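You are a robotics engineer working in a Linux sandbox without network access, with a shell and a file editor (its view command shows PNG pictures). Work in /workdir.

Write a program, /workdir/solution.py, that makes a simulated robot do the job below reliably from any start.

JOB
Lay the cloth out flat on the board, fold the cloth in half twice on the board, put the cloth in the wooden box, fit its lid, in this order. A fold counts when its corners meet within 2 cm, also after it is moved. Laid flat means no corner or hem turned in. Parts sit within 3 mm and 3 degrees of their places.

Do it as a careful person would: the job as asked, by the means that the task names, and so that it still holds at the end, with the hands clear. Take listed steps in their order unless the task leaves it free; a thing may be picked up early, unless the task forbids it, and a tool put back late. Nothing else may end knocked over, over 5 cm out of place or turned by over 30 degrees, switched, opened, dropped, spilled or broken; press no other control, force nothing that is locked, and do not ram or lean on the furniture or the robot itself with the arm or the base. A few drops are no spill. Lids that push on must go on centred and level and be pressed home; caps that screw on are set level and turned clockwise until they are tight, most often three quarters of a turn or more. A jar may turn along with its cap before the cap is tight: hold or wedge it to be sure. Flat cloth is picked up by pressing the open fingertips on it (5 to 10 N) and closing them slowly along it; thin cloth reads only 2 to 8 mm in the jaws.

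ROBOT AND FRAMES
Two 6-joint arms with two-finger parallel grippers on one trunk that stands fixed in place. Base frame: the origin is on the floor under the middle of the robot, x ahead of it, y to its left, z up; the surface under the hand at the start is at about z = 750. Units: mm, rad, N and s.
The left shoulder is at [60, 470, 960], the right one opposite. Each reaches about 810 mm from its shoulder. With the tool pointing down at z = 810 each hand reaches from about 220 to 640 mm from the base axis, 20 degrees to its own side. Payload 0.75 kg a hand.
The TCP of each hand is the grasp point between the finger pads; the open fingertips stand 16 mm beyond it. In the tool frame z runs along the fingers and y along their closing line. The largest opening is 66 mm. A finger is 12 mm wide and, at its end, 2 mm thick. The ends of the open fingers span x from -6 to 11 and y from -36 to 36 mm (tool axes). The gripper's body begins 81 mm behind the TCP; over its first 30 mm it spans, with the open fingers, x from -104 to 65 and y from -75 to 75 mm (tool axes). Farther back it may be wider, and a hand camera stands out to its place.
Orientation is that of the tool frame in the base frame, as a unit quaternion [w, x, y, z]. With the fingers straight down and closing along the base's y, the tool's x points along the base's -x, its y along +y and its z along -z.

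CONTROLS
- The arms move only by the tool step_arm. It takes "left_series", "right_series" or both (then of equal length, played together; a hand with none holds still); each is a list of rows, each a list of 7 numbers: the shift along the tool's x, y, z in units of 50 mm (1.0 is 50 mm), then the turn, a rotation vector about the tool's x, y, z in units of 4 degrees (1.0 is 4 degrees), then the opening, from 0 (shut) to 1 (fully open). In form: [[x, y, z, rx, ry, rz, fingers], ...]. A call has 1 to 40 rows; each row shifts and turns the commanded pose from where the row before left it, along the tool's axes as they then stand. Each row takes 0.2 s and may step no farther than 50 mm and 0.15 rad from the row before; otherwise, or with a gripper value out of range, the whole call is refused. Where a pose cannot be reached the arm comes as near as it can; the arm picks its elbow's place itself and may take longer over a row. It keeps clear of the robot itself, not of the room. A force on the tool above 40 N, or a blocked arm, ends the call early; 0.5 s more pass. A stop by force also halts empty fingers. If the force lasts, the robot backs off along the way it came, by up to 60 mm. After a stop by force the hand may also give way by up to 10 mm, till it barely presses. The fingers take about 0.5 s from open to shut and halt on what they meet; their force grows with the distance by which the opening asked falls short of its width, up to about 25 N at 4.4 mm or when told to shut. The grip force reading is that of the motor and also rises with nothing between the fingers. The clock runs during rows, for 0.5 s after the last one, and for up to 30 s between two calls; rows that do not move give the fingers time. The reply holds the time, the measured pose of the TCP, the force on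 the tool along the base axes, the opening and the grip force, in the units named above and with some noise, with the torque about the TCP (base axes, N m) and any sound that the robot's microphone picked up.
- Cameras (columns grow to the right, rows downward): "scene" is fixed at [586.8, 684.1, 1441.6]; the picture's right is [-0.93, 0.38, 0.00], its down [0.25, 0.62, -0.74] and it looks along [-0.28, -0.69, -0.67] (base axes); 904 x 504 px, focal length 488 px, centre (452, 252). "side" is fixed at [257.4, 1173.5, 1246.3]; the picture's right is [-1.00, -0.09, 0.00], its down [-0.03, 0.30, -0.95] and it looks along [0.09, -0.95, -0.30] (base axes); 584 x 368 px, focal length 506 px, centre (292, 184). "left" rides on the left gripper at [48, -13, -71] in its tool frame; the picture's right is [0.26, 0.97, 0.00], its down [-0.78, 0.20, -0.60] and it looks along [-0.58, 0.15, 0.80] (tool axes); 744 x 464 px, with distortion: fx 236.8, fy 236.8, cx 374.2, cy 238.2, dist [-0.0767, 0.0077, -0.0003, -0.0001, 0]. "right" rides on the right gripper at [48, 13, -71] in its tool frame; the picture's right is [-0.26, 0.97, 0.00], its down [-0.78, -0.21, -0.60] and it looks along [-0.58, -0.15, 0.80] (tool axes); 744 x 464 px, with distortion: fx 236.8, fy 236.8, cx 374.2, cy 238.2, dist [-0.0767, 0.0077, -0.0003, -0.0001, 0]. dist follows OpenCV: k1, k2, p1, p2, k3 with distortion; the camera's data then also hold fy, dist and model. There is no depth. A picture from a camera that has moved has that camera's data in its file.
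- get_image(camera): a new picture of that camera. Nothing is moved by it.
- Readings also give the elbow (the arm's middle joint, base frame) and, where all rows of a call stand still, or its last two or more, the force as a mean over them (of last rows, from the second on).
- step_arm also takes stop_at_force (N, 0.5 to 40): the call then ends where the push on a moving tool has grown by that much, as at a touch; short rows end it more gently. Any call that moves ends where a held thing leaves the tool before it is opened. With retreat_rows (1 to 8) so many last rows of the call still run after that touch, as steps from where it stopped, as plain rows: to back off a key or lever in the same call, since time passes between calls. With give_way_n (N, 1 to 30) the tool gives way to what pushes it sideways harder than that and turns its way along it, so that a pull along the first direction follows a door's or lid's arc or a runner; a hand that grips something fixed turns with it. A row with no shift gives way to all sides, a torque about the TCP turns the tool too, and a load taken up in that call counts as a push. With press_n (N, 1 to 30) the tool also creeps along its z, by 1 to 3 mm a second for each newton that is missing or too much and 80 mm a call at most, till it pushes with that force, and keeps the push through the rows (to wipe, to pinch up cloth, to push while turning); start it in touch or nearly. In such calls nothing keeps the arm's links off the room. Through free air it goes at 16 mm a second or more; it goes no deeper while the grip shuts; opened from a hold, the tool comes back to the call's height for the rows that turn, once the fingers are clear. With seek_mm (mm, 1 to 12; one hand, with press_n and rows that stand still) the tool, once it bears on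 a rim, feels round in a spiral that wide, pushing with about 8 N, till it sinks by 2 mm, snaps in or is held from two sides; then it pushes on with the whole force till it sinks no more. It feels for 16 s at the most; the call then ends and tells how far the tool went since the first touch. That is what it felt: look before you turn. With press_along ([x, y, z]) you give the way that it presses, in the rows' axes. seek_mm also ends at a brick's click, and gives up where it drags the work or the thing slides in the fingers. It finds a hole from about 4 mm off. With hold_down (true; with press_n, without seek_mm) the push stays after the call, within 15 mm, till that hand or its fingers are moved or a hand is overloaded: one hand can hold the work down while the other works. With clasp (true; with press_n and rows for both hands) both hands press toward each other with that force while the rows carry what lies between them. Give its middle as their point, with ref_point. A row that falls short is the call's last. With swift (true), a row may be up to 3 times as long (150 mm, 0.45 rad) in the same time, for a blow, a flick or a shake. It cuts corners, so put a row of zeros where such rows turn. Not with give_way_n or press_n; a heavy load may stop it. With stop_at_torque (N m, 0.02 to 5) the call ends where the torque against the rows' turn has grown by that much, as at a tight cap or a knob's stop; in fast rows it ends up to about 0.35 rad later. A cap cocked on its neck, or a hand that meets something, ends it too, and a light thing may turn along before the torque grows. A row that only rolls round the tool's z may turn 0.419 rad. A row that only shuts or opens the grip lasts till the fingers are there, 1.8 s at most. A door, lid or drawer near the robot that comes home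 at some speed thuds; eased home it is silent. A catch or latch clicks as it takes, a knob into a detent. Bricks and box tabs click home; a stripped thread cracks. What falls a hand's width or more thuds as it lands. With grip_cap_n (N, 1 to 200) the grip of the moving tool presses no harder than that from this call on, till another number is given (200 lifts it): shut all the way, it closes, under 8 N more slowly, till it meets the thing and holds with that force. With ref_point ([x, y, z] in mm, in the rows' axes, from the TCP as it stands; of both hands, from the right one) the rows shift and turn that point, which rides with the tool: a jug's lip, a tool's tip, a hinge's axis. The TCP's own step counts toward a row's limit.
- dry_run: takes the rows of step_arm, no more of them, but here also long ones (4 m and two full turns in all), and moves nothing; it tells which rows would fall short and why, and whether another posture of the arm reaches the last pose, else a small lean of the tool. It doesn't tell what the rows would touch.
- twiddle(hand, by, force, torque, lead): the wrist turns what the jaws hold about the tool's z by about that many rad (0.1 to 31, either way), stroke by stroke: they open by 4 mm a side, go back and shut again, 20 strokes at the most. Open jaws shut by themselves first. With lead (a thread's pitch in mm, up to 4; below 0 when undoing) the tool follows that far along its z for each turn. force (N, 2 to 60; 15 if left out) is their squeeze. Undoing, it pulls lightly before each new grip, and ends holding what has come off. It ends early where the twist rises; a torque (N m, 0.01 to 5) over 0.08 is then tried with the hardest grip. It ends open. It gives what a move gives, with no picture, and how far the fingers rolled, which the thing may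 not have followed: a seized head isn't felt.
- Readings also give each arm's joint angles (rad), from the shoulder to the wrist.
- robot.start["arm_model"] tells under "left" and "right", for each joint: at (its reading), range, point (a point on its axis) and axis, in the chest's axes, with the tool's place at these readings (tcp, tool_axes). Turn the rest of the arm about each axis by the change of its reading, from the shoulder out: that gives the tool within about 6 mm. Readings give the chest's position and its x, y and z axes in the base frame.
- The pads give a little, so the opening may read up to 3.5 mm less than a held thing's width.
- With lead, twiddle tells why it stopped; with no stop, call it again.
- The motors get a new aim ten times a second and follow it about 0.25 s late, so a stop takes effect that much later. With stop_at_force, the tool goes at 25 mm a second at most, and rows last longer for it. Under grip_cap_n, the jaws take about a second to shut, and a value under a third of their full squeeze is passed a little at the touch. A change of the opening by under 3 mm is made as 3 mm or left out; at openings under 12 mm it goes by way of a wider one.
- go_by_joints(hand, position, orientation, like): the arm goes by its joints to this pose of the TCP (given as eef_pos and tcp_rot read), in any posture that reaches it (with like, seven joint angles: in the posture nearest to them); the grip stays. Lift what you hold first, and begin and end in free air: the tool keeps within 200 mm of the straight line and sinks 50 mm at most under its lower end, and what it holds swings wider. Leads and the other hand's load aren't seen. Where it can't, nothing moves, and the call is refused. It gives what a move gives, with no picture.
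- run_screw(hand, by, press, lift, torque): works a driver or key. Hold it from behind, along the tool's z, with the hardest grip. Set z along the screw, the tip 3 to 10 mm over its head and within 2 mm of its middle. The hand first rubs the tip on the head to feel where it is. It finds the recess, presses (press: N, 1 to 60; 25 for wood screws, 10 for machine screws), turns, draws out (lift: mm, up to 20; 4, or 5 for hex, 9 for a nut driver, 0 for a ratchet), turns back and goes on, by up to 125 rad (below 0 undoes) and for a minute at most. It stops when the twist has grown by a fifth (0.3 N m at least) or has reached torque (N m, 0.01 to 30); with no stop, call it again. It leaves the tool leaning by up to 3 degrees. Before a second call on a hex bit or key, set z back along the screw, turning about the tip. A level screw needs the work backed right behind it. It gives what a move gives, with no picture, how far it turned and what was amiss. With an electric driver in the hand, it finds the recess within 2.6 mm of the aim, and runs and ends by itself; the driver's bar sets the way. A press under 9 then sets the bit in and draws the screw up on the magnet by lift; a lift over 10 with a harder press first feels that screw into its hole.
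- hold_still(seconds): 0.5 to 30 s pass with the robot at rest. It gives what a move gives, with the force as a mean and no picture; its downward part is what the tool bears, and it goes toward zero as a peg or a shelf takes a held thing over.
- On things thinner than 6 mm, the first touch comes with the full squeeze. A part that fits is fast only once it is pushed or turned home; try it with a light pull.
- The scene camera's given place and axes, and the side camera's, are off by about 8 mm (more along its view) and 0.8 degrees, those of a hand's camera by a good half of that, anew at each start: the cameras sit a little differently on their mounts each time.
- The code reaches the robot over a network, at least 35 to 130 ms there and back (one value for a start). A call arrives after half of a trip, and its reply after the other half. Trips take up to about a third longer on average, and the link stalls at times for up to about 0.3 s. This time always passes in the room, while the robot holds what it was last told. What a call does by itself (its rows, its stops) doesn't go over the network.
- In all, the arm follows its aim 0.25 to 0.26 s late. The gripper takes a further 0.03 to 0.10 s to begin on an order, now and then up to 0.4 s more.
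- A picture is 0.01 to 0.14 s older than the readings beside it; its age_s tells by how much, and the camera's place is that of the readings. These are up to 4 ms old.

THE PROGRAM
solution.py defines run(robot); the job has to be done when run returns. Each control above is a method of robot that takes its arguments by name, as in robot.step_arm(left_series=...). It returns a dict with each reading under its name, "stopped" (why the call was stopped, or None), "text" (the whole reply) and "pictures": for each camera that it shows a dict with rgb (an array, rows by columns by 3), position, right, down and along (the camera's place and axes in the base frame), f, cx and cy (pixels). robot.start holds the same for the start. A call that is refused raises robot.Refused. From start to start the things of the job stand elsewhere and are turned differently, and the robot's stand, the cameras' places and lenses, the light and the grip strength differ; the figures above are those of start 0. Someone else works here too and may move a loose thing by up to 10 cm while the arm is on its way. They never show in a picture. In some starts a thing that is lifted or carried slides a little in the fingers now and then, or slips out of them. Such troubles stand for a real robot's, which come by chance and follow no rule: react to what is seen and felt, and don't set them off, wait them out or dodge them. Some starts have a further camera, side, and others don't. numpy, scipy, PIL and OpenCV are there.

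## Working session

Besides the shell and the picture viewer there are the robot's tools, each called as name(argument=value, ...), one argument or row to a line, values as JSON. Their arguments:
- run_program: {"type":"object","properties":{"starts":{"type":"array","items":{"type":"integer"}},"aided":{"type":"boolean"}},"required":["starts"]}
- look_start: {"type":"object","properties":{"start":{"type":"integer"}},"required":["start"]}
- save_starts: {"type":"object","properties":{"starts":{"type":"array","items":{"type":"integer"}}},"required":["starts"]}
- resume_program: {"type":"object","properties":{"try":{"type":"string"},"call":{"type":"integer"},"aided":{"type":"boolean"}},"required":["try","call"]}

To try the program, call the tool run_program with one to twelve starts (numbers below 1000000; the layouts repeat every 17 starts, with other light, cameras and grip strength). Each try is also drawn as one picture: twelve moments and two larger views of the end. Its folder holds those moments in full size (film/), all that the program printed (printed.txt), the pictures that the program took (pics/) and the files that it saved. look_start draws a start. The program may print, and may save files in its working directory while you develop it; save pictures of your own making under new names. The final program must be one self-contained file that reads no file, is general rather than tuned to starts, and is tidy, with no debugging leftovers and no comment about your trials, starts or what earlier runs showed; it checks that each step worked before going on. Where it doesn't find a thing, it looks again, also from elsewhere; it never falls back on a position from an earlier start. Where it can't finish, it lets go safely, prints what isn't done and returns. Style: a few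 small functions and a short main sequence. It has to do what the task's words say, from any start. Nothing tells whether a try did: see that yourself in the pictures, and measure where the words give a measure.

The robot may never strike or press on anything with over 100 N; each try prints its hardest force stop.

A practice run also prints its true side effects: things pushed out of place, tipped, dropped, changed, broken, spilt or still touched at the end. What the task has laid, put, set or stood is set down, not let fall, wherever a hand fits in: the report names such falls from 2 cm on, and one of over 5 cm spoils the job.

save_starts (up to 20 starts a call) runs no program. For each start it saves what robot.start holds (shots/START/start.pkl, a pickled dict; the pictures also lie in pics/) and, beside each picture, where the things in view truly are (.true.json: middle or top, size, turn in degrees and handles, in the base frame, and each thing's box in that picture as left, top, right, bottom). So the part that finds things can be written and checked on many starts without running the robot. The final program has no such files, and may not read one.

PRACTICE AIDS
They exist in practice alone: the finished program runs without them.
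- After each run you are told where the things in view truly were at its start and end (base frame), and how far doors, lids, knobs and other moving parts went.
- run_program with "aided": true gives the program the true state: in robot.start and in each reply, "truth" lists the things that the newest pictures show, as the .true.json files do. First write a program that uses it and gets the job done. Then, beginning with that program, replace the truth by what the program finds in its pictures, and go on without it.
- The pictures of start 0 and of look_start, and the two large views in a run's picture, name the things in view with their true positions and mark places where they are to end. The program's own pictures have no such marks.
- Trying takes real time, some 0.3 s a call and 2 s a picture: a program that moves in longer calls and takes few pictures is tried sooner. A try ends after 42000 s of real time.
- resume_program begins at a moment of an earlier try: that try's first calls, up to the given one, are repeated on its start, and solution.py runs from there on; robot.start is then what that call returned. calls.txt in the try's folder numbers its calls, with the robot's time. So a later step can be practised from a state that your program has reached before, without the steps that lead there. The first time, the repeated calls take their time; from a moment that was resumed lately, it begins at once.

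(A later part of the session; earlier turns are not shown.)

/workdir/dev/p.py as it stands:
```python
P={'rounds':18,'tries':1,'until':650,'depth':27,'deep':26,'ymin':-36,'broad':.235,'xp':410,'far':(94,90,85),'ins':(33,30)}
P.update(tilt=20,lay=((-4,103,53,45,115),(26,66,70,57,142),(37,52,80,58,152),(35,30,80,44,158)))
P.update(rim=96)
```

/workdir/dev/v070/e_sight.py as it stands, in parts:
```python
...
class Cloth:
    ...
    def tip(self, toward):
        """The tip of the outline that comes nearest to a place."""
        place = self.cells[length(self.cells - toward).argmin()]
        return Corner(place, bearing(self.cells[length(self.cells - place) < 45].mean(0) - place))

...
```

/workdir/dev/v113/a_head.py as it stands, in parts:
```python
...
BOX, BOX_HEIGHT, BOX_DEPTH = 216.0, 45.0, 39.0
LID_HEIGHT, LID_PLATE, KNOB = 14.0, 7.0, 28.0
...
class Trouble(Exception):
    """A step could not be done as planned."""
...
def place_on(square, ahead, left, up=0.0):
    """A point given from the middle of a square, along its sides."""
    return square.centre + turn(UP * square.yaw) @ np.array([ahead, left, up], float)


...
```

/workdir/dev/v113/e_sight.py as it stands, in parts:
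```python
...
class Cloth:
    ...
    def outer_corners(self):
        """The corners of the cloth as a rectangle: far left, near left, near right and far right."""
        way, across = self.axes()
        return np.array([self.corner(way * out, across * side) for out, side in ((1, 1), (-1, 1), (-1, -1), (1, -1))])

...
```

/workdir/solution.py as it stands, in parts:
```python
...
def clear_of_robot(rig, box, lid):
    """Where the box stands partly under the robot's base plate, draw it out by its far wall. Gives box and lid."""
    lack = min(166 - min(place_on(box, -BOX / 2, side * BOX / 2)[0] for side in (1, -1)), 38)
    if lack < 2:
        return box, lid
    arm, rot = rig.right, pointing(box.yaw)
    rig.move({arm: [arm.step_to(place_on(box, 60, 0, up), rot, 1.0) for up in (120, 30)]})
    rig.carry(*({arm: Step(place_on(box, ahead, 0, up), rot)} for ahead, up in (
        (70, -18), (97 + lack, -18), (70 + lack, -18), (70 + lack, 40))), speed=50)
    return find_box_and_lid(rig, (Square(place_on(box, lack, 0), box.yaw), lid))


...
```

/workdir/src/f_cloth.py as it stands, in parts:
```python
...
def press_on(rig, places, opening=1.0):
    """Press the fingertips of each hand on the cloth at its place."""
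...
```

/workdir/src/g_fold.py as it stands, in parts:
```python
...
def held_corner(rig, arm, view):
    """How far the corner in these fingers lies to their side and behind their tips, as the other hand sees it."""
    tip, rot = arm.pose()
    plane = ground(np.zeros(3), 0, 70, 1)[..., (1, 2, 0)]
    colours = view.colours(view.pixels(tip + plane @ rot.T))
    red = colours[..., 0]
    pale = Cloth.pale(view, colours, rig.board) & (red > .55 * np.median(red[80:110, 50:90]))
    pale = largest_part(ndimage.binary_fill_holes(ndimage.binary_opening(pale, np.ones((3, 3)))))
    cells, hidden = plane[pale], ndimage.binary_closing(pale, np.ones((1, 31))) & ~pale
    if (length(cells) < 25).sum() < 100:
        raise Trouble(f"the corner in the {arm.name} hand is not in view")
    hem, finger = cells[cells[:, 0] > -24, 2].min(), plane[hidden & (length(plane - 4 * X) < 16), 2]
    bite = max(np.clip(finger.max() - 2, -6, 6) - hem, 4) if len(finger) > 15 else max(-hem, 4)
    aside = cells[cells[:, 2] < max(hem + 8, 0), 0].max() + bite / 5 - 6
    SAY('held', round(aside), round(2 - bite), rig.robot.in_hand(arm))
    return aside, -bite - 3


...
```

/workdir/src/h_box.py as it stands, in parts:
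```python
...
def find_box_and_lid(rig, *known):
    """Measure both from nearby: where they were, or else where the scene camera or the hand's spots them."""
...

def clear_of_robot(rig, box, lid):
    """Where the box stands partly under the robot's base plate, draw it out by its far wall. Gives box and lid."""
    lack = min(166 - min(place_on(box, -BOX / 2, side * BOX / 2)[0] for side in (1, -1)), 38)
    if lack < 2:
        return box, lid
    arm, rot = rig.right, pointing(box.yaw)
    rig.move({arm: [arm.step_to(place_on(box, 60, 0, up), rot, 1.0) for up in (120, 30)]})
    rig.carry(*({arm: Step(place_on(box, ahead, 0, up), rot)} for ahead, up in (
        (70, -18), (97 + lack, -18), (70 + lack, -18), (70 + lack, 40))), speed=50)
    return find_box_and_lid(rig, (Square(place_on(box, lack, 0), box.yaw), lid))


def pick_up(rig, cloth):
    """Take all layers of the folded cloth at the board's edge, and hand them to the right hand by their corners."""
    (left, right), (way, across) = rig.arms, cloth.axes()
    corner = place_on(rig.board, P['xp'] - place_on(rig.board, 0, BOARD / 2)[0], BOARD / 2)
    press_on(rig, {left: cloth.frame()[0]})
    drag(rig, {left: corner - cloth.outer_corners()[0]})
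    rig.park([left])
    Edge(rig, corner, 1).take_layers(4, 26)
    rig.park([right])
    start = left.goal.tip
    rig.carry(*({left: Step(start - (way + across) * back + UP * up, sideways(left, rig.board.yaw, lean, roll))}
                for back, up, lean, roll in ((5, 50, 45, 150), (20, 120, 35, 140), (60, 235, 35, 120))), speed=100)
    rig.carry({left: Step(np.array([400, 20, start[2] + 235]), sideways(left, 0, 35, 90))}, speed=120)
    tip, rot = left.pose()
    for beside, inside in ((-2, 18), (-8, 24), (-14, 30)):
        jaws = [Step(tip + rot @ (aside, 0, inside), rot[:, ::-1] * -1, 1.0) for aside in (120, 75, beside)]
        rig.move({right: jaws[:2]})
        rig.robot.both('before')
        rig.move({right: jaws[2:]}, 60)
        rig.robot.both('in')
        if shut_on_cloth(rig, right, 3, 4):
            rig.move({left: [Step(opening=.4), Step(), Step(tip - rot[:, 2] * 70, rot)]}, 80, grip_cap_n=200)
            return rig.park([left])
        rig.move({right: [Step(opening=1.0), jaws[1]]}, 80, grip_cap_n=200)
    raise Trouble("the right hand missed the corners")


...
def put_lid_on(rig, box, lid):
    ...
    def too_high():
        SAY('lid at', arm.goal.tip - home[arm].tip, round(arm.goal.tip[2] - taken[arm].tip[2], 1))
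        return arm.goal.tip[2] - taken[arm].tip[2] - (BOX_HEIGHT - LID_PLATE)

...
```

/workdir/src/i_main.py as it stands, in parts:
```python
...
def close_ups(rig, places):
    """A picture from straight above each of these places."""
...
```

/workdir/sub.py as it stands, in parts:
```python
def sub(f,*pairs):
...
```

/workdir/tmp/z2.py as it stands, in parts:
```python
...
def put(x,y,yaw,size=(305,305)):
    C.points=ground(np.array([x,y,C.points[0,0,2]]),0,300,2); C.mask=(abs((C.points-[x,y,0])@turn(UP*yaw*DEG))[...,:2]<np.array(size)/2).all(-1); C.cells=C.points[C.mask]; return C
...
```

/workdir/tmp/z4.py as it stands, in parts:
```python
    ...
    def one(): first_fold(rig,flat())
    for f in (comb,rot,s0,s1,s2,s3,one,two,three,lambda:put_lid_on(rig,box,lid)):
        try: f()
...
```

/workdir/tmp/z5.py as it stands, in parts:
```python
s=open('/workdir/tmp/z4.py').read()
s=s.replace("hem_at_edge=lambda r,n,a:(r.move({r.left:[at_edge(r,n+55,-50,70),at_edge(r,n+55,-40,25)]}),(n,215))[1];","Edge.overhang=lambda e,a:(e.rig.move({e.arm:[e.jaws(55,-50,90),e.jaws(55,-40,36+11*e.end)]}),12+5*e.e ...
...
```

View /workdir/runs/114_start32/film.png

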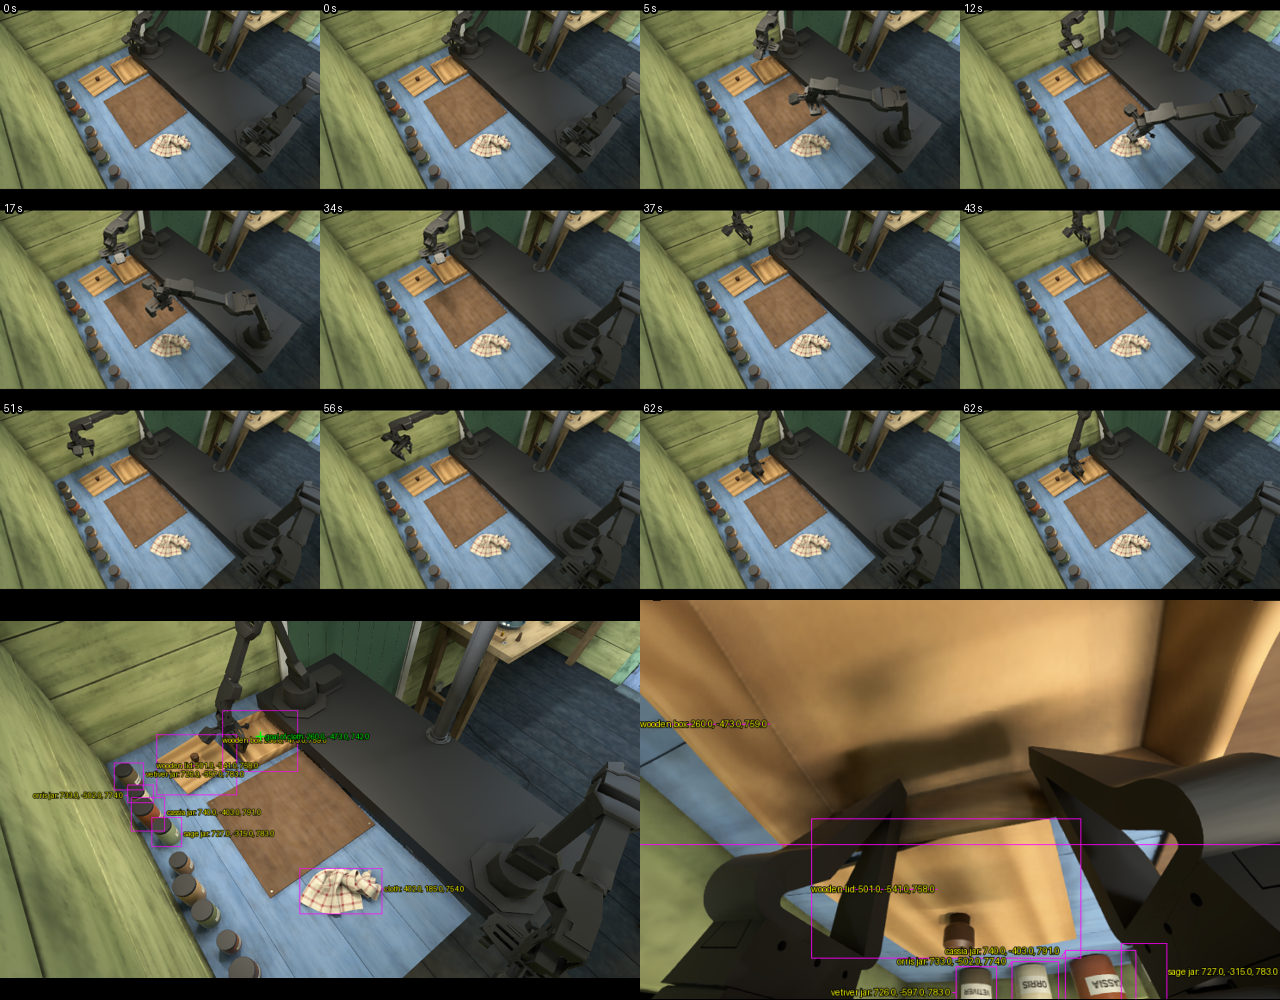

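```bash
cd /workdir && sed -i 's/    if lack < 2:/    lack=15\n    if lack < 2:/' solution.py && grep -n "lack=15" solution.py
```

```text
1347:    lack=15
```

run_program(
  starts=[2],
  aided=true,
)

```text
start 2: the program ran to its end; ended at 314 s after 138 calls; force stops 0; side effects: none; picture: runs/115_start2/film.png
truly, at the start (base frame, mm): cloth middle [427.0, 351.0, 755.0], its own corners [[405.0, 417.0, 734.0], [342.0, 364.0, 741.0], [535.0, 308.0, 734.0], [442.0, 409.0, 734.0]], 22% lying open; board top [421.0, -32.0, 739.0], turned -91.0 degrees; cloth box top [324.0, -381.0, 739.0], turned -91.0 degrees; wooden lid middle [600.0, -383.0, 755.0], turned -117.0 degrees; wooden box middle [324.0, -381.0, 755.0], turned -91.0 degrees
truly, at the end (base frame, mm): cloth middle [427.0, 351.0, 755.0], its own corners [[405.0, 417.0, 734.0], [342.0, 364.0, 741.0], [535.0, 308.0, 734.0], [442.0, 409.0, 734.0]], 22% lying open; board top [421.0, -32.0, 739.0], turned -91.0 degrees; cloth box top [329.0, -370.0, 739.0], turned -92.0 degrees; wooden lid middle [598.0, -384.0, 755.0], turned -118.0 degrees; orris jar middle [798.0, -381.0, 771.0], turned -103.0 degrees; vetiver jar middle [797.0, -477.0, 780.0], turned -112.0 degrees; cassia jar middle [800.0, -283.0, 788.0], turned -110.0 degrees; sage jar middle [782.0, -195.0, 780.0], turned -89.0 degrees; wooden box middle [329.0, -370.0, 755.0], turned -92.0 degrees; laurel jar middle [793.0, -69.0, 771.0], turned -91.0 degrees
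```

```bash
cd /workdir && ./lg 115_start2 34 36 | cut -c1-230; sed 's/\[\[405.*//' runs/115_start2/printed.txt | cut -c1-200 | head -40;  ./lg 115_start2 50 68 | cut -c1-230 | grep -v go_by
```

```text
34 clear_of_robot t=60.9 
 r [385.2 -382.4 804.6] e=[-1.2 -1.2 1.2] F=[0.9, 0.7, 2.7] w=66.1 g=0.0 lean=-0 tilt=0.0 face=-1
35 clear_of_robot/carry t=65.9 
 r [413.5 -382.5 814.8] e=[2.2 -0.8 1.4] F=[-0.8, 0.0, -5.1] w=66.1 g=0.0 lean=0 tilt=0.1 face=-1
36 clear_of_robot/find_box_and_lid/park t=67.0 
 l [359.2 531.5 1028.7] e=[-0.8 1.5 -1.3] F=[-1.7, 0.1, -2.3] w=66.1 g=0.0 lean=-0 tilt=-0.1 face=-0
#27 t=47.0 real=52 fit [-0.1 -0.5  0.2 -0.2] 266 [ 326.4 -380.   773.4] -1.1 
#33 t=57.6 real=60 fit [-0.1 -0.  -1.5  0. ] 252 [ 601.6 -382.1  739. ] -26.8 
#42 t=75.8 real=72 fit [ 0.2  0.  -0.2 -0.1] 251 [ 345.4 -379.8  773. ] -1.6 
#48 t=86.4 real=80 fit [ 0.   0.  -0.2  0. ] 258 [ 602.  -381.5  738.7] -26.8 
#55 t=97.9 real=88 fit [-0.   0.  -0.2  0. ] 246 [ 345.3 -379.8  772.5] -1.5 
#61 t=108.5 real=95 fit [-0.  -0.  -0.1 -0. ] 236 [ 601.6 -381.7  738.6] -26.8 
#63 t=112.5 real=98 fit [-0.1 -0.  -0.4 -0. ] 52 [ 599.3 -382.3  737.8] -26.9 
#68 t=119.9 real=104 fit [-0.5 -0.6 -0.7 -0. ] 14 [ 598.5 -384.   822.9] -27.0 
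#71 t=128.3 real=112 lid at [-1.2 -0.6  0.3] 42.6 
#74 t=150.5 real=143 lid at [-4.4 12.4  0.6] 42.9 
#77 t=161.3 real=154 TROUBLE [66.1, 26.2] 
the lid did not go home
#85 t=172.3 real=163 fit [-0.1  0.3  0.4 -0.1] 219 [ 343.2 -371.1  773.3] -1.8 
#91 t=182.8 real=171 fit [-0.1 -0.1  0.3 -0. ] 253 [ 600.1 -383.   739.2] -26.9 
#93 t=186.8 real=174 fit [-0.1 -0.1 -0.8 -0. ] 54 [ 597.3 -384.4  737.6] -27.0 
#98 t=194.2 real=180 fit [-0.3 -0.9 -0.8 -0.1] 14 [ 597.7 -386.2  825.8] -27.3 
#101 t=202.8 real=188 lid at [ 1.4 -0.7 -0.6] 42.1 
#104 t=225.0 real=219 lid at [-1.7 -8.5 -0.4] 42.2 
#107 t=236.4 real=230 TROUBLE [66.1, 26.6] 
the lid did not go home
#115 t=247.6 real=239 fit [-0.1 -0.1  0.1  0. ] 247 [ 341.7 -373.2  773.5] -1.6 
#121 t=258.4 real=247 fit [-0.   0.  -0.2  0. ] 233 [ 599.8 -382.5  738.7] -26.8 
#123 t=262.4 real=250 fit [-0.1 -0.  -0.2 -0. ] 53 [ 597.7 -383.1  738.3] -26.9 
#128 t=270.4 real=257 fit [-0.1 -1.  -0.6 -0. ] 14 [ 599.  -385.8  823.3] -27.1 
#131 t=279.1 real=266 lid at [ 0.3 -0.7 -0.9] 42.1 
#134 t=301.2 real=295 lid at [-12.8   3.1  -0.8] 42.3 
#137 t=312.7 real=306 TROUBLE [66.1, 26.6] 
the lid did not go home
#138 t=313.7 real=307 Traceback (most recent call last):
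  File "solution.py", line 1607, in run
    calibrate(rig); close_box(rig, clear_of_robot(rig, *find_box_and_lid(rig))); rig.park(rig.arms)
                    ~~~~~~~~~^^^^^^^^^^^^^^^^^^^^^^^^^^^^^^^^^^^^^^^^^^^^^^^^^^
  File "solution.py", line 1506, in close_box
    raise Trouble("the lid is not on")
<run_path>.Trouble: the lid is not on
 
                                                                                                                                                                                                        
50 find_box_and_lid/look_down t=92.1 
 r [344.1 -379.1 1002.6] e=[-1.3 0.7 -0.4] F=[6.4, 1.8, 2.1] w=66.1 g=0.1 lean=-0 tilt=0.2 face=60
51 pic right find_box_and_lid/look_down/look
52 find_box_and_lid/look_down t=95.0 
 r [345.3 -379.4 1002.6] e=[-0.1 0.4 -0.4] F=[-1.3, -0.5, -0.5] w=66.1 g=0.1 lean=0 tilt=-0.0 face=-0
53 pic right find_box_and_lid/look_down/look
54 find_box_and_lid/look_down t=97.9 
 r [345.5 -378.6 1002.6] e=[0.1 1.2 -0.4] F=[-2.1, -0.6, -0.1] w=66.1 g=0.2 lean=-0 tilt=0.2 face=-60
55 pic right find_box_and_lid/look_down/look
## fit [-0. 0. -0.2 0. ] 246 [345.3 -379.8 772.5] -1.5
56 find_box_and_lid/look_down t=102.7 
 r [602. -381. 967.2] e=[0. 0.5 -1.5] F=[6.6, 1.7, 3.7] w=66.1 g=0.1 lean=-0 tilt=0.2 face=60
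57 pic right find_box_and_lid/look_down/look
58 find_box_and_lid/look_down t=105.6 
 r [602.3 -381. 964.2] e=[0.3 0.5 -4.5] F=[8.6, 1.7, 1.7] w=66.1 g=0.1 lean=-0 tilt=-0.1 face=-0
59 pic right find_box_and_lid/look_down/look
60 find_box_and_lid/look_down t=108.5 
 r [601.1 -381.2 965.5] e=[-0.9 0.3 -3.2] F=[-1.8, -0.2, -2.0] w=66.1 g=0.1 lean=-0 tilt=-0.4 face=-60
61 pic right find_box_and_lid/look_down/look
## fit [-0. -0. -0.1 -0. ] 236 [601.6 -381.7 738.6] -26.8
62 put_lid_on/take_lid t=112.5 
 r [603.4 -381.1 798.6] e=[1.9 0.6 0. ] F=[3.1, -0.2, 2.5] w=66.1 g=0.1 lean=6 tilt=-0.0 face=18
63 pic right put_lid_on/take_lid/look
## fit [-0.1 -0. -0.4 -0. ] 52 [599.3 -382.3 737.8] -26.9
64 put_lid_on/take_lid/carry t=114.1 
 r [602.3 -381.5 747.8] e=[0.8 0.2 0.2] F=[1.3, 0.6, 2.0] w=66.1 g=0.0 lean=6 tilt=-0.1 face=18
65 put_lid_on/take_lid/grip_knob/press t=117.3 
 r [602.8 -381.5 739.4] e=[1.3 0.2 -8.1] F=[7.9, 1.7, 7.3] w=26.6 g=28.2 lean=6 tilt=-0.1 face=18
 r [603.6 -381.3 740. ] e=[0.7 0.1 0.6] F=[8.4, 1.5, 0.4] w=26.6 g=27.6 lean=6 tilt=-0.1 face=18
67 put_lid_on/carry t=119.9 
 r [601.3 -381.8 825.1] e=[-1.5 -0.4 -4.3] F=[0.4, -0.3, -7.5] w=26.6 g=28.4 lean=6 tilt=-0.0 face=18
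68 pic right put_lid_on/look
## fit [-0.5 -0.6 -0.7 -0. ] 14 [598.5 -384. 822.9] -27.0
```

```bash
cd /workdir && python - <<'E'
from sub import sub
H='src/h_box.py'
sub(H,('def clear_of_robot','def pick_up'),'',
'''        return arm.goal.tip[2] - taken[arm].tip[2] - (BOX_HEIGHT - LID_PLATE)''','''        return arm.goal.tip[2] - home[arm].tip[2]''')
sub('src/i_main.py','clear_of_robot(rig, *find_box_and_lid(rig))','find_box_and_lid(rig)')
sub('src/g_fold.py','''    return aside, -bite - 3
''','''    if aside > 48 or bite > 60:
        raise Trouble(f"the {arm.name} hand holds the cloth too far from its corner")
    return aside, -bite - 3
''')
sub('tmp/z4.py',"    for f in (comb,","""    def cu():
        goal=place_on(B,0,max(72,P['ymin']-B.centre[1])); c=put(495,goal[1]-15,yaw,(157,315)).outer_corners(); close_ups(rig,dict(zip(rig.arms,c[::3])))
    def centre():
        for d in (-20,20): press_on(rig,{rig.right:place_on(box,d,20+d,-37)})
    for f in (cu,centre,comb,""")
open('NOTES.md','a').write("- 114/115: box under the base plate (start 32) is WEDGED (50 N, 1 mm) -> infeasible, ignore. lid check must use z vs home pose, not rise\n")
E
python tmp/z4.py | grep -E 'UNRE|one|two|three|Err|comb|rot|cu |centre' | head -20; ./mk.py dev/p.py+dev/e20.py
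```

```text
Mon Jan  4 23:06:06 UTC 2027
```

run_program(
  starts=[34,35,36,37,39,40,42,43,44,45,46,47],
  aided=true,
)

```text
start 34: the program ran to its end; ended at 1029 s after 513 calls; force stops 0; side effects: none; picture: runs/116_start34/film.png
truly, at the start (base frame, mm): cloth middle [456.0, 279.0, 761.0], its own corners [[426.0, 346.0, 741.0], [372.0, 281.0, 747.0], [552.0, 269.0, 742.0], [464.0, 349.0, 742.0]], 23% lying open; board top [398.0, -69.0, 746.0], turned -91.0 degrees; cloth box top [301.0, -417.0, 746.0], turned -91.0 degrees; wooden lid middle [562.0, -417.0, 762.0], turned -73.0 degrees; wooden box middle [301.0, -417.0, 763.0], turned -91.0 degrees
truly, at the end (base frame, mm): cloth middle [300.0, -415.0, 752.0], its own corners [[366.0, -340.0, 755.0], [364.0, -343.0, 757.0], [373.0, -331.0, 750.0], [372.0, -335.0, 751.0]], 26% lying open; board top [398.0, -69.0, 746.0], turned -91.0 degrees; cloth box top [300.0, -417.0, 746.0], turned -91.0 degrees; wooden lid middle [299.0, -418.0, 800.0], turned -91.0 degrees; wooden box middle [300.0, -417.0, 763.0], turned -91.0 degrees

start 35: the program ran to its end; ended at 953 s after 539 calls; force stops 0; side effects: paste cloth is still touched; picture: runs/116_start35/film.png
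truly, at the start (base frame, mm): cloth middle [465.0, 190.0, 751.0], its own corners [[426.0, 253.0, 735.0], [370.0, 185.0, 744.0], [577.0, 173.0, 735.0], [466.0, 266.0, 736.0]], 26% lying open; board top [434.0, -149.0, 740.0], turned -91.0 degrees; cloth box top [337.0, -497.0, 740.0], turned -91.0 degrees; wooden lid middle [604.0, -496.0, 756.0], turned 99.0 degrees; wooden box middle [337.0, -497.0, 756.0], turned -91.0 degrees
truly, at the end (base frame, mm): cloth middle [413.0, -67.0, 744.0], its own corners [[265.0, 66.0, 752.0], [573.0, 81.0, 735.0], [545.0, -233.0, 745.0], [262.0, -203.0, 754.0]], 90% lying open; board top [434.0, -149.0, 740.0], turned -91.0 degrees; cloth box top [337.0, -497.0, 740.0], turned -91.0 degrees; wooden lid middle [604.0, -496.0, 756.0], turned 99.0 degrees; wooden box middle [337.0, -497.0, 756.0], turned -91.0 degrees

start 36: the program ran to its end; ended at 1108 s after 540 calls; force stops 0; side effects: paste cloth is still touched; picture: runs/116_start36/film.png
truly, at the start (base frame, mm): cloth middle [427.0, 351.0, 755.0], its own corners [[405.0, 417.0, 734.0], [342.0, 364.0, 741.0], [535.0, 308.0, 734.0], [442.0, 409.0, 734.0]], 22% lying open; board top [421.0, -32.0, 739.0], turned -91.0 degrees; cloth box top [324.0, -381.0, 739.0], turned -91.0 degrees; wooden lid middle [600.0, -383.0, 755.0], turned -117.0 degrees; wooden box middle [324.0, -381.0, 756.0], turned -91.0 degrees
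truly, at the end (base frame, mm): cloth middle [349.0, 135.0, 743.0], its own corners [[434.0, 193.0, 754.0], [433.0, 193.0, 744.0], [431.0, 197.0, 736.0], [429.0, 199.0, 734.0]], 26% lying open; board top [421.0, -32.0, 739.0], turned -91.0 degrees; cloth box top [324.0, -381.0, 739.0], turned -91.0 degrees; wooden lid middle [600.0, -383.0, 755.0], turned -117.0 degrees; myrrh jar middle [790.0, 216.0, 771.0], turned -111.0 degrees; clove jar middle [792.0, 311.0, 788.0], turned -96.0 degrees; juniper jar middle [803.0, 114.0, 780.0], turned -103.0 degrees; sandal jar middle [812.0, 396.0, 780.0], turned -90.0 degrees; benzoin jar middle [809.0, 29.0, 788.0], turned -74.0 degrees

start 37: the program ran to its end; ended at 667 s after 319 calls; force stops 0; side effects: none; picture: runs/116_start37/film.png
truly, at the start (base frame, mm): cloth middle [487.0, 199.0, 758.0], its own corners [[453.0, 255.0, 738.0], [396.0, 208.0, 747.0], [607.0, 171.0, 738.0], [484.0, 267.0, 739.0]], 25% lying open; board top [454.0, -141.0, 743.0], turned -91.0 degrees; cloth box top [360.0, -490.0, 743.0], turned -91.0 degrees; wooden lid middle [607.0, -522.0, 759.0], turned 91.0 degrees; wooden box middle [360.0, -490.0, 759.0], turned -91.0 degrees; sage jar middle [817.0, -301.0, 784.0], turned -88.0 degrees
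truly, at the end (base frame, mm): cloth middle [428.0, -123.0, 746.0], its own corners [[293.0, 54.0, 744.0], [589.0, -29.0, 761.0], [576.0, -272.0, 750.0], [269.0, -258.0, 754.0]], 89% lying open; board top [454.0, -141.0, 743.0], turned -91.0 degrees; cloth box top [360.0, -490.0, 743.0], turned -91.0 degrees; wooden lid middle [607.0, -522.0, 759.0], turned 91.0 degrees; wooden box middle [360.0, -490.0, 759.0], turned -91.0 degrees

start 39: the program ran to its end; ended at 862 s after 433 calls; force stops 0; side effects: none; picture: runs/116_start39/film.png
truly, at the start (base frame, mm): cloth middle [425.0, 282.0, 747.0], its own corners [[371.0, 321.0, 731.0], [341.0, 250.0, 733.0], [534.0, 302.0, 731.0], [398.0, 356.0, 733.0]], 24% lying open; board top [431.0, -74.0, 736.0], turned -85.0 degrees; cloth box top [370.0, -430.0, 736.0], turned -85.0 degrees; wooden lid middle [656.0, -426.0, 752.0], turned 100.0 degrees; wooden box middle [370.0, -430.0, 753.0], turned -85.0 degrees
truly, at the end (base frame, mm): cloth middle [367.0, -428.0, 741.0], its own corners [[424.0, -330.0, 741.0], [428.0, -336.0, 737.0], [416.0, -345.0, 747.0], [417.0, -345.0, 744.0]], 27% lying open; board top [431.0, -74.0, 736.0], turned -85.0 degrees; wooden lid middle [369.0, -432.0, 790.0], turned 95.0 degrees; wooden box middle [370.0, -431.0, 753.0], turned -85.0 degrees

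start 40: the program ran to its end; ended at 847 s after 440 calls; force stops 0; side effects: paste cloth is still touched; picture: runs/116_start40/film.png
truly, at the start (base frame, mm): cloth middle [356.0, 301.0, 755.0], its own corners [[332.0, 369.0, 734.0], [271.0, 315.0, 745.0], [458.0, 265.0, 735.0], [373.0, 369.0, 738.0]], 23% lying open; board top [438.0, -94.0, 740.0], turned -84.0 degrees; cloth box top [384.0, -451.0, 740.0], turned -84.0 degrees; wooden lid middle [663.0, -408.0, 756.0], turned -90.0 degrees; wooden box middle [384.0, -451.0, 756.0], turned -84.0 degrees
truly, at the end (base frame, mm): cloth middle [334.0, 51.0, 746.0], its own corners [[395.0, 130.0, 745.0], [402.0, 115.0, 756.0], [407.0, 114.0, 740.0], [396.0, 138.0, 734.0]], 26% lying open; board top [438.0, -94.0, 740.0], turned -84.0 degrees; cloth box top [384.0, -451.0, 740.0], turned -84.0 degrees; wooden lid middle [663.0, -408.0, 756.0], turned -90.0 degrees; myrrh jar middle [774.0, 197.0, 772.0], turned -104.0 degrees; clove jar middle [765.0, 291.0, 789.0], turned -89.0 degrees; juniper jar middle [799.0, 98.0, 781.0], turned -96.0 degrees

start 42: the program ran to its end; ended at 786 s after 380 calls; force stops 0; side effects: paste cloth is still touched; picture: runs/116_start42/film.png
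truly, at the start (base frame, mm): cloth middle [284.0, 316.0, 755.0], its own corners [[249.0, 375.0, 738.0], [190.0, 321.0, 748.0], [388.0, 296.0, 738.0], [300.0, 394.0, 738.0]], 23% lying open; board top [380.0, -14.0, 743.0], turned -86.0 degrees; cloth box top [314.0, -369.0, 743.0], turned -86.0 degrees; wooden lid middle [559.0, -381.0, 759.0], turned 7.0 degrees; wooden box middle [314.0, -369.0, 760.0], turned -86.0 degrees
truly, at the end (base frame, mm): cloth middle [450.0, 140.0, 749.0], its own corners [[521.0, 219.0, 745.0], [514.0, 217.0, 758.0], [500.0, 220.0, 761.0], [517.0, 210.0, 757.0]], 25% lying open; board top [380.0, -14.0, 743.0], turned -86.0 degrees; cloth box top [314.0, -369.0, 743.0], turned -86.0 degrees; wooden lid middle [559.0, -381.0, 759.0], turned 7.0 degrees; myrrh jar middle [727.0, 265.0, 775.0], turned -106.0 degrees; juniper jar middle [748.0, 165.0, 784.0], turned -98.0 degrees; benzoin jar middle [761.0, 80.0, 792.0], turned -69.0 degrees; laurel jar middle [754.0, -19.0, 775.0], turned -86.0 degrees; clove jar middle [721.0, 359.0, 792.0], turned -91.0 degrees; sage jar middle [754.0, -145.0, 784.0], turned -84.0 degrees; sandal jar middle [733.0, 446.0, 784.0], turned -86.0 degrees; cassia jar middle [780.0, -231.0, 792.0], turned -105.0 degrees

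start 43: the program ran to its end; ended at 703 s after 347 calls; force stops 0; side effects: none; picture: runs/116_start43/film.png
truly, at the start (base frame, mm): cloth middle [389.0, 301.0, 756.0], its own corners [[349.0, 350.0, 743.0], [296.0, 307.0, 741.0], [491.0, 280.0, 740.0], [386.0, 388.0, 739.0]], 29% lying open; board top [394.0, -67.0, 744.0], turned -89.0 degrees; cloth box top [312.0, -419.0, 744.0], turned -89.0 degrees; wooden lid middle [577.0, -407.0, 760.0], turned 165.0 degrees; wooden box middle [312.0, -419.0, 761.0], turned -89.0 degrees
truly, at the end (base frame, mm): cloth middle [410.0, 0.0, 747.0], its own corners [[272.0, -174.0, 750.0], [258.0, 124.0, 774.0], [549.0, 174.0, 747.0], [540.0, -102.0, 749.0]], 95% lying open; board top [394.0, -67.0, 744.0], turned -89.0 degrees; cloth box top [312.0, -419.0, 744.0], turned -89.0 degrees; wooden lid middle [577.0, -407.0, 760.0], turned 165.0 degrees

start 44: the program ran to its end; ended at 791 s after 406 calls; force stops 1, the hardest at 40 N; side effects: none; picture: runs/116_start44/film.png
truly, at the start (base frame, mm): cloth middle [356.0, 313.0, 760.0], its own corners [[331.0, 371.0, 743.0], [261.0, 323.0, 746.0], [468.0, 276.0, 739.0], [366.0, 385.0, 744.0]], 25% lying open; board top [402.0, -34.0, 744.0], turned -83.0 degrees; cloth box top [355.0, -392.0, 744.0], turned -83.0 degrees; wooden lid middle [625.0, -348.0, 760.0], turned -75.0 degrees; wooden box middle [355.0, -392.0, 761.0], turned -83.0 degrees
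truly, at the end (base frame, mm): cloth middle [406.0, 26.0, 747.0], its own corners [[277.0, -154.0, 745.0], [560.0, -44.0, 746.0], [546.0, 197.0, 745.0], [233.0, 154.0, 745.0]], 90% lying open; board top [402.0, -34.0, 744.0], turned -83.0 degrees; cloth box top [355.0, -392.0, 744.0], turned -83.0 degrees; wooden lid middle [625.0, -348.0, 760.0], turned -75.0 degrees; wooden box middle [355.0, -392.0, 761.0], turned -83.0 degrees

start 45: the program ran to its end; ended at 1114 s after 550 calls; force stops 0; side effects: none; picture: runs/116_start45/film.png
truly, at the start (base frame, mm): cloth middle [427.0, 307.0, 747.0], its own corners [[422.0, 394.0, 733.0], [361.0, 345.0, 746.0], [510.0, 234.0, 734.0], [476.0, 372.0, 735.0]], 25% lying open; board top [431.0, -74.0, 738.0], turned -92.0 degrees; cloth box top [329.0, -421.0, 738.0], turned -92.0 degrees; wooden lid middle [579.0, -428.0, 754.0], turned -96.0 degrees; wooden box middle [329.0, -421.0, 755.0], turned -92.0 degrees
truly, at the end (base frame, mm): cloth middle [337.0, -424.0, 747.0], its own corners [[415.0, -344.0, 744.0], [408.0, -358.0, 758.0], [409.0, -354.0, 756.0], [403.0, -345.0, 747.0]], 26% lying open; board top [431.0, -74.0, 738.0], turned -92.0 degrees; cloth box top [336.0, -424.0, 738.0], turned -91.0 degrees; wooden lid middle [337.0, -425.0, 792.0], turned -91.0 degrees; wooden box middle [336.0, -424.0, 755.0], turned -91.0 degrees

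start 46: the program ran to its end; ended at 1153 s after 572 calls; force stops 0; side effects: none; picture: runs/116_start46/film.png
truly, at the start (base frame, mm): cloth middle [323.0, 285.0, 755.0], its own corners [[262.0, 338.0, 735.0], [244.0, 256.0, 747.0], [429.0, 312.0, 735.0], [314.0, 359.0, 735.0]], 22% lying open; board top [395.0, -81.0, 740.0], turned -85.0 degrees; cloth box top [337.0, -438.0, 740.0], turned -85.0 degrees; wooden lid middle [592.0, -428.0, 756.0], turned 179.0 degrees; wooden box middle [337.0, -438.0, 757.0], turned -85.0 degrees
truly, at the end (base frame, mm): cloth middle [340.0, -435.0, 746.0], its own corners [[422.0, -361.0, 741.0], [386.0, -345.0, 741.0], [401.0, -354.0, 743.0], [399.0, -349.0, 754.0]], 27% lying open; board top [395.0, -81.0, 740.0], turned -85.0 degrees; wooden lid middle [337.0, -436.0, 794.0], turned -175.0 degrees; wooden box middle [336.0, -437.0, 757.0], turned -85.0 degrees

start 47: the program ran to its end; ended at 890 s after 437 calls; force stops 0; side effects: none; picture: runs/116_start47/film.png
truly, at the start (base frame, mm): cloth middle [390.0, 260.0, 760.0], its own corners [[354.0, 322.0, 742.0], [307.0, 257.0, 749.0], [493.0, 251.0, 742.0], [411.0, 340.0, 744.0]], 24% lying open; board top [402.0, -98.0, 748.0], turned -87.0 degrees; cloth box top [328.0, -451.0, 748.0], turned -87.0 degrees; wooden lid middle [594.0, -450.0, 764.0], turned -84.0 degrees; wooden box middle [328.0, -451.0, 764.0], turned -87.0 degrees
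truly, at the end (base frame, mm): cloth middle [330.0, -446.0, 752.0], its own corners [[397.0, -360.0, 752.0], [396.0, -368.0, 753.0], [395.0, -370.0, 755.0], [398.0, -360.0, 748.0]], 27% lying open; board top [402.0, -98.0, 748.0], turned -87.0 degrees; cloth box top [327.0, -453.0, 748.0], turned -87.0 degrees; wooden lid middle [327.0, -454.0, 802.0], turned -87.0 degrees; wooden box middle [327.0, -453.0, 764.0], turned -87.0 degrees
```

```bash
cd /workdir && ./py 116 | sed -E 's/ \[\[[-0-9 ]+(\] \[[-0-9 ]+)?//g'
```

```text
34: 20 SH 18 SH 29 ST 44 ST 43 ST 47 ST 59 ST 70 ST 74 ST 91 SL 97 cl 82 PU 95 PU 95 SL 96 PU 98 SL 96 G1.9 L-10 L-6 G1.9 held 14 -3 lo [-7 2] 
   #326 chk [2 -1 -1 -8] 0.49 OFF [3 4] TU 50 
   #348 chk [-1 3 -1 -5] 0.49 OFF [3 5] L5 G2.7 held 16 -22 [9 -6 -24 lo [-4 3] 
   #408 chk [5 -1 4 -3] 0.25 OFF [5 5 5 7 7 7] L-5 G4.6 G4.3 | in box 0.24 98 [160 159 157 146] OFF [3 4 8 11 12 15] | in box 0.25 92 [162 159 156 157] OFF [4 4 8 12 12 17] !the_lid_has_moved | lid at [-0.9 0.7 -1.2] 39.3 | lid at [0.5 2.9 -1.2] 39.2 t=1025
35: 23 SH 30 HE 30 ST 41 ST 54 HE 85 TU 85 PU !a_hand_does_not_reach_the_place_that_it_ 84 PU 87 TU 83 PU !a_hand_does_not_reach_the_place_that_it_ 83 SL 83 cl !the_left_hand_does_not_reach_[569._-59._ 80 PU !stopped_in_row_13_(right_hand):_the_arm_ 80 TU !stopped_in_row_31_(left_hand):_the_arm_w 67 PU !a_hand_does_not_reach_the_place_that_it_ 68 PU !a_hand_does_not_reach_the_place_that_it_ 68 PU 70 PU !a_hand_does_not_reach_the_place_that_it_ 70 SL 80 SL 87 cr 65 PU 79 SL 81 TU 77 PU !a_hand_does_not_reach_the_place_that_it_ 77 PU 84 PU !a_hand_does_not_reach_the_place_that_it_ 84 SL 85 SL 86 cr 78 PU 96 PU 97 SL 96 SL 95 PU 98 SL 95 PU 97 PU 98 G2 L-42 L5 L8 L2 G0.4 L2 G0.8 L8 L1 G0 !the_left_hand_missed_its_corner  t=953
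36: 17 SH 19 ST 44 !lost 20 SH 22 SH 29 ST 36 ST 63 ST 69 ST 80 SL 89 TU 89 PU 92 PU 96 PU 96 SL 98 cl 83 PU 96 SL 97 PU 98 SL 99 G2 L12 L4 L5 L3 L3 G2 held 21 -2 lo [-4 -0] 
   #384 chk [1 -3 2 -2] 0.5 OFF [8 12] TU 48 
   #406 chk [2 1 0 -5] 0.5 OFF [5 12] L8 L-4 G2.7 held 32 -25 [23 -3 -19 lo [-8 2] 
   #469 chk [10 2 5 1] 0.26 OFF [6 8 10 13 14 18] L26 L-29 L12 G6.2 L-2 G5.5 L-13 L6 G12.1 !the_left_hand_missed_its_corner  t=1107
37: 23 SH 24 SH 37 !lost 22 SH 35 ST 35 ST 41 ST 74 HE 83 TU 89 PU !a_hand_does_not_reach_the_place_that_it_ 89 SL 95 cr 88 PU 96 cl 85 PU 97 cr 84 PU 96 PU 97 PU 98 SL 101 TU 88 PU !a_hand_does_not_reach_the_place_that_it_ 88 PU 90 !SystemError t=666
39: 22 SH 25 ST 29 ST 62 HE 86 SL 86 cr 77 PU 94 PU 95 PU 96 SL 96 PU 99 SL 97 PU 98 G1.9 L6 L-1 G1.9 held 20 -8 lo [-1 -0] 
   #249 chk [2 -1 -2 -9] 0.49 OFF [3 7] TU 48 
   #271 chk [-7 -1 0 -1] 0.49 OFF [3 8] L-12 L5 G2.9 held 29 -31 [16 0 -42 lo [4 -0] 
   #337 chk [-1 0 2 -1] 0.25 OFF [9 10 11 11 12 15] L-10 L-1 G4.5 G3.8 | in box 0.26 102 [166 160 157 164] OFF [2 7 15 15 16 17] | in box 0.26 94 [167 161 157 165] OFF [3 7 15 15 17 17] | lid at [-0.3 1.1 0.9] 37.6 | lid at [1.3 2.1 1.7] 38.4 t=858
40: 20 SH 21 SH 32 ST 50 HE 95 cl 86 PU 97 SL 96 PU 98 SL 97 G0 G1.8 L9 L3 L5 L3 L5 G0 L1 G0.4 L9 L3 G1.8 held 23 -2 lo [-6 -4] 
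   #280 chk [2 -7 2 3] 0.5 OFF [5 23] TU 49 
   #302 chk [7 1 -3 -8] 0.49 OFF [6 24] L5 G2.8 held 29 -25 [18 0 -18 lo [10 1] 
   #363 chk [9 -4 -1 1] 0.25 OFF [9 17 18 20 26 26] L1 G3.6 L-27 L3 G3.6 L-21 L32 L-18 L-12 L3 G3.6 !the_left_hand_missed_its_corner  t=846
42: 21 SH 19 SH 33 ST 56 HE 95 cl 87 PU 95 SL 95 cl 90 PU 97 TU 82 PU 94 PU 94 PU 95 SL 93 cr 89 PU 97 SL 97 PU 98 SL 97 G2 L2 G1.7 held 24 -14 lo [0 4] 
   #326 chk [1 -4 3 -4] 0.49 OFF [4 15] TU 48 
   #348 chk [-2 -2 -3 -9] 0.49 OFF [3 15] L11 L-1 G2.7 held 30 -27 [17 -5 -26 lo [-6 5] !the_right_hand_does_not_reach_[536.__94.  t=785
43: 27 SH 38 ST 30 ST 53 ST 78 HE 93 SL 94 cr 84 PU 96 cl 87 PU 99 cr 82 PU 93 cl !the_left_hand_does_not_reach_[210.__47._ 67 PU 81 SL 86 cr 82 PU 90 cl 80 PU 94 PU 94 PU 95 !SystemError t=702
44: 20 SH 25 SH 33 ST 68 HE 76 ST 74 SL 83 TU 82 PU 83 PU 82 PU 83 SL 83 cr 76 PU 88 cl 75 PU 87 PU 89 PU 90 PU 90 cr !stopped_in_row_8_(right_hand):_the_force 77 PU 91 PU 92 PU 92 TU 92 PU 92 PU 92 SL 92 cr 81 PU 90 PU 89 !SystemError t=790
45: 23 SH 33 ST 52 ST 43 ST 47 !lost 28 SH 33 ST 65 HE 82 SL 86 cl 84 PU 90 PU 93 PU 94 PU 95 SL 95 PU 97 SL 95 PU 97 G1.7 L4 L2 G2 held 27 -15 lo [-7 -2] 
   #361 chk [-1 -5 -3 -4] 0.49 OFF [4 6] TU 49 
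   #383 chk [-2 4 -2 -2] 0.49 OFF [2 5] L6 G2.4 held 26 -29 [18 0 -32 lo [-3 3] 
   #443 chk [1 3 1 -0] 0.25 OFF [4 7 9 11 15 18] L2 G4.8 G4.1 | in box 0.25 88 [164 156 158 152] OFF [4 11 13 16 17 21] | lid at [-0.9 1.7 5.5] 46.2 | lid at [5.9 -6.7 5.7] 46.4 !the_lid_did_not_go_home | lid at [-1.1 0.2 0.8] 39.7 | lid at [-1.1 2.2 1] 39.9 t=1110
46: 18 SH 36 ST 82 cr 80 PU 91 SL 91 cl 81 PU 91 PU 93 PU 94 SL 96 cl 85 PU 95 PU 95 PU 97 SL 101 TU 97 PU 98 PU 99 SL 98 cr 81 PU 98 PU 99 SL 100 SL 99 G1.7 L16 L6 L4 L4 L4 G2 held 32 -2 lo [-4 0] 
   #408 chk [1 0 6 -1] 0.5 OFF [11 20] TU 50 
   #430 chk [-5 9 -1 2] 0.5 OFF [9 17] L8 L2 G2.7 held 33 -26 [18 0 -29 lo [3 12] 
   #493 chk [-2 -6 -1 4] 0.24 OFF [4 9 12 15 16 24] L4 G4.4 G4.1 | in box 0.27 95 [164 173 161 161] OFF [12 17 18 21 29 39] | lid at [-0.7 1 -0.4] 41.5 | lid at [0.1 -1.1 -0.2] 41.7 t=1149
47: 22 SH 33 SH 27 SH 36 ST 46 ST 82 SL 87 TU 86 PU 93 PU 96 PU 97 SL 96 cl 86 PU 99 SL 99 SL 98 G1.8 L14 L3 L2 G1.9 held 17 -2 lo [1 2] 
   #274 chk [3 -2 1 -3] 0.5 OFF [3 14] TU 50 
   #296 chk [-3 2 -2 -5] 0.49 OFF [4 11] L10 L-4 G2.6 held 31 -26 [19 0 -30 lo [1 2] 
   #360 chk [4 1 2 0] 0.25 OFF [1 6 6 8 10 11] L2 G4.3 G3.9 | in box 0.25 90 [161 156 156 157] OFF [3 4 8 9 10 12] | lid at [0.1 -0.7 -0.2] 40.2 | lid at [-1.3 -0 -0.7] 39.7 t=886
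```

```bash
cd /workdir; cat tmp/y2.py; for s in 37 43 44; do echo "== $s"; grep -E "flat\?|DO " runs/116_start$s/printed.txt | sed -E 's/ t=[0-9.]+ real=[0-9]+//; s/ \[\[.*//; s/\. +/ /g; s/\.\]/]/g; s/flat\? //' | uniq | tail -n +12 | tr '\n' ' ' | cut -c1-1900; echo; done
```

```text
"""y2.py RUN starts [pitch] [cols] [from]: survey tiles (left+right halves)"""
exec(open('/workdir/dev/off.py').read())
ims=[];L=[]; A=sys.argv+[None]*4
for s in A[2].split(','):
    last=None
    for P in surveys(f'{A[1]}_start{s}'):
        c=corners_of(P[0]); same=last is not None and abs(c-last).max()<1.5; last=c
        if P[1]['n']<int(A[5] or 0): continue
        if same and ims: ims.pop(); L.pop()
        a,b=(top(v,200,float(A[3] or 1.7),mark=False) for v in P); h=a.shape[1]//2; a[:,:h]=b[:,:h]
        ims.append(np.ascontiguousarray(a[::-1,::-1])); L.append(f"{s} #{P[1]['n']} {P[0]['T']['cloth']['lies_open']}")
tiles(ims,int(A[4] or 8),L,1)
== 37
#113 0.41 #128 DO stretch 275 [2.4, 1.2] -1 #132 0.74 [300 285 307 185] [10 2 10 7] #136 DO hem [(2.4, array([-23.,  -7])), (2.8, array([ 2., -2]))] 8 220 #148 0.83 [264 316 240 303] [ 3 2 16 16] #148 DO turn [-11 13 -2] 4 #159 0.89 [209 311 308 329] [15 3 4 23] #159 DO pull 0 112 #163 0.89 [208 311 309 329] [17 5 5 23] #163 DO slide [-45 113 -2] -2 #175 0.95 [290 310 311 312] [14 1 3 19] #180 DO comb r [1] 2.4 #195 0.88 [297 302 312 262] [14 1 5 13] #195 DO pull 3 59 #204 0.96 [296 304 316 314] [13 1 4 9] #209 DO comb l [1] 2.8 #224 0.85 [309 232 313 306] [ 9 5 7 10] #224 DO pull 1 89 #233 0.97 [306 312 314 310] [ 7 1 3 11] #238 DO comb r [1] 2.4 #253 0.84 [297 298 312 247] [ 9 1 4 19] #253 DO pull 3 74 #262 0.96 [300 306 318 312] [ 6 3 3 13] #262 DO pull 0 21 #273 0.97 [310 304 316 313] [ 6 2 3 11] #273 DO pull 1 17 #283 0.98 [312 312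 315 312] [ 6 2 4 12] #283 DO slide [ 52 -94 -2] 4 #292 1.01 [326 308 322 314] [3 5 1 1] #292 DO turn [-8 -2 -2] 0 #303 0.88 [262 313 295 319] [7 6 5 5] #303 DO pull 0 59 #307 0.88 [262 313 295 317] [5 6 4 4] #307 DO pull 2 26 #317 0.9 [263 312 312 313] [6 6 4 5] 

== 43
#112 DO slide [ 4 26 -2] 6 #121 0.94 [310 296 308 291] [ 1 24 3 8] #126 DO comb r [ 1 -1] 2.2 #148 0.84 [309 290 316 234] [ 6 24 7 14] #148 DO pull 3 87 #157 0.96 [305 292 314 314] [ 1 23 3 13] #162 DO comb l [ 1 -1] 2.2 #184 0.87 [307 269 286 307] [ 0 20 5 11] #184 DO pull 1 52 #193 0.99 [315 316 310 314] [ 1 30 3 13] #198 DO comb r [1] 2.2 #213 0.82 [260 301 314 249] [ 4 32 3 3] #213 DO pull 3 72 #222 0.93 [267 305 316 316] [ 1 31 4 4] #227 DO comb l [-1] 2.2 #238 0.67 #238 DO pull 1 120 #249 0.81 [290 224 302 303] [ 3 27 7 19] #249 DO slide [42 19 -2] 21 #259 0.86 [282 272 296 310] [ 2 39 5 13] #264 DO comb r [1] 2.2 #278 0.82 [292 236 323 272] [ 1 22 4 16] #278 DO pull 3 49 #287 0.9 [293 283 300 317] [ 0 37 4 22] #292 DO comb l [ 1 -1] 2.4 #315 0.8 [293 221 290 301] [ 3 18 9 22] #315 DO pull 1 100 #324 0.94 [293 312 297 312] [ 3 24 4 22] #324 DO pull 0 28 #335 0.94 [294 310 295 310] [ 1 25 3 17] #335 DO pull 2 26 #346 0.95 [293 309 313 307] [ 1 19 2 17] 

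== 44
#100 DO slide [ 27 -51 -2] -7 #110 0.83 [266 305 267 317] [3 6 1 6] #110 DO turn [ 5 -6 -2] -3 #121 0.82 [316 274 287 267] [ 3 6 11 2] #121 DO pull 3 54 #132 0.83 [315 273 295 276] [ 3 6 11 1] #132 DO pull 1 48 #143 0.82 [311 272 303 269] [ 2 9 12 0] #143 DO pull 2 18 #153 0.83 [313 269 310 267] [ 1 6 12 1] #153 DO slide [-10 43 -2] 1 #162 0.83 [311 271 308 271] [ 4 5 13 1] #167 DO comb r [ 1 -1] 2.3 #190 0.76 [314 265 304 236] [ 2 5 12 3] #190 DO pull 3 85 #200 0.88 [314 269 307 300] [ 3 3 19 2] #205 DO comb l [ 1 -1] 2.3 #228 0.75 [306 216 301 282] [14 6 17 7] #228 DO pull 1 105 #239 0.87 [305 299 295 293] [ 8 0 19 3] #239 DO pull 3 28 #250 0.89 [308 295 293 303] [12 1 15 3] #250 DO pull 2 28 #259 0.9 [308 295 306 297] [12 1 14 2] #259 DO pull 1 26 #269 0.9 [309 305 303 291] [ 9 1 13 2] #274 DO comb r [ 1 -1] 2.7 #291 0.77 [313 302 294 202] [1 7 9 4] #291 DO pull 3 119 #301 0.91 [316 310 293 302] [ 6 3 11 4] #301 DO pull 2 28 #310 0.92 [314 309 304 298] [ 5 2 13 4] #310 DO pull 3 23 #321 0.92 [311 309 303 301] [ 7 3 11 1] #321 DO turn [ 29 -21 -2] 6 #332 0.92 [299 321 293 306] [ 2 4 3 14] #332 DO pull 2 28 #342 0.92 [298 316 309 304] [ 2 3 3 16] #342 DO pull 0 23 #353 0.92 [304 317 310 305] [ 1 3 4 15] #353 DO slide [-40 37 -2] -2 #362 0.92 [297 319 306 307] [ 4 3 4 16] #367 DO comb r [1] 3.0 #382 0.81 [277 308 313 242] [10 3 2 8] #382 DO pull 3 79 #392 0.9 [271 315 311 315] [2 2 3 2] #392 DO pull 0 50 #403 0.89 [275 316 308 308] [5 2 4 3] 
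```

```bash
cd /workdir && python tmp/y2.py 116 37,43,44 2.4 10 5
```

```text
(no output)
```

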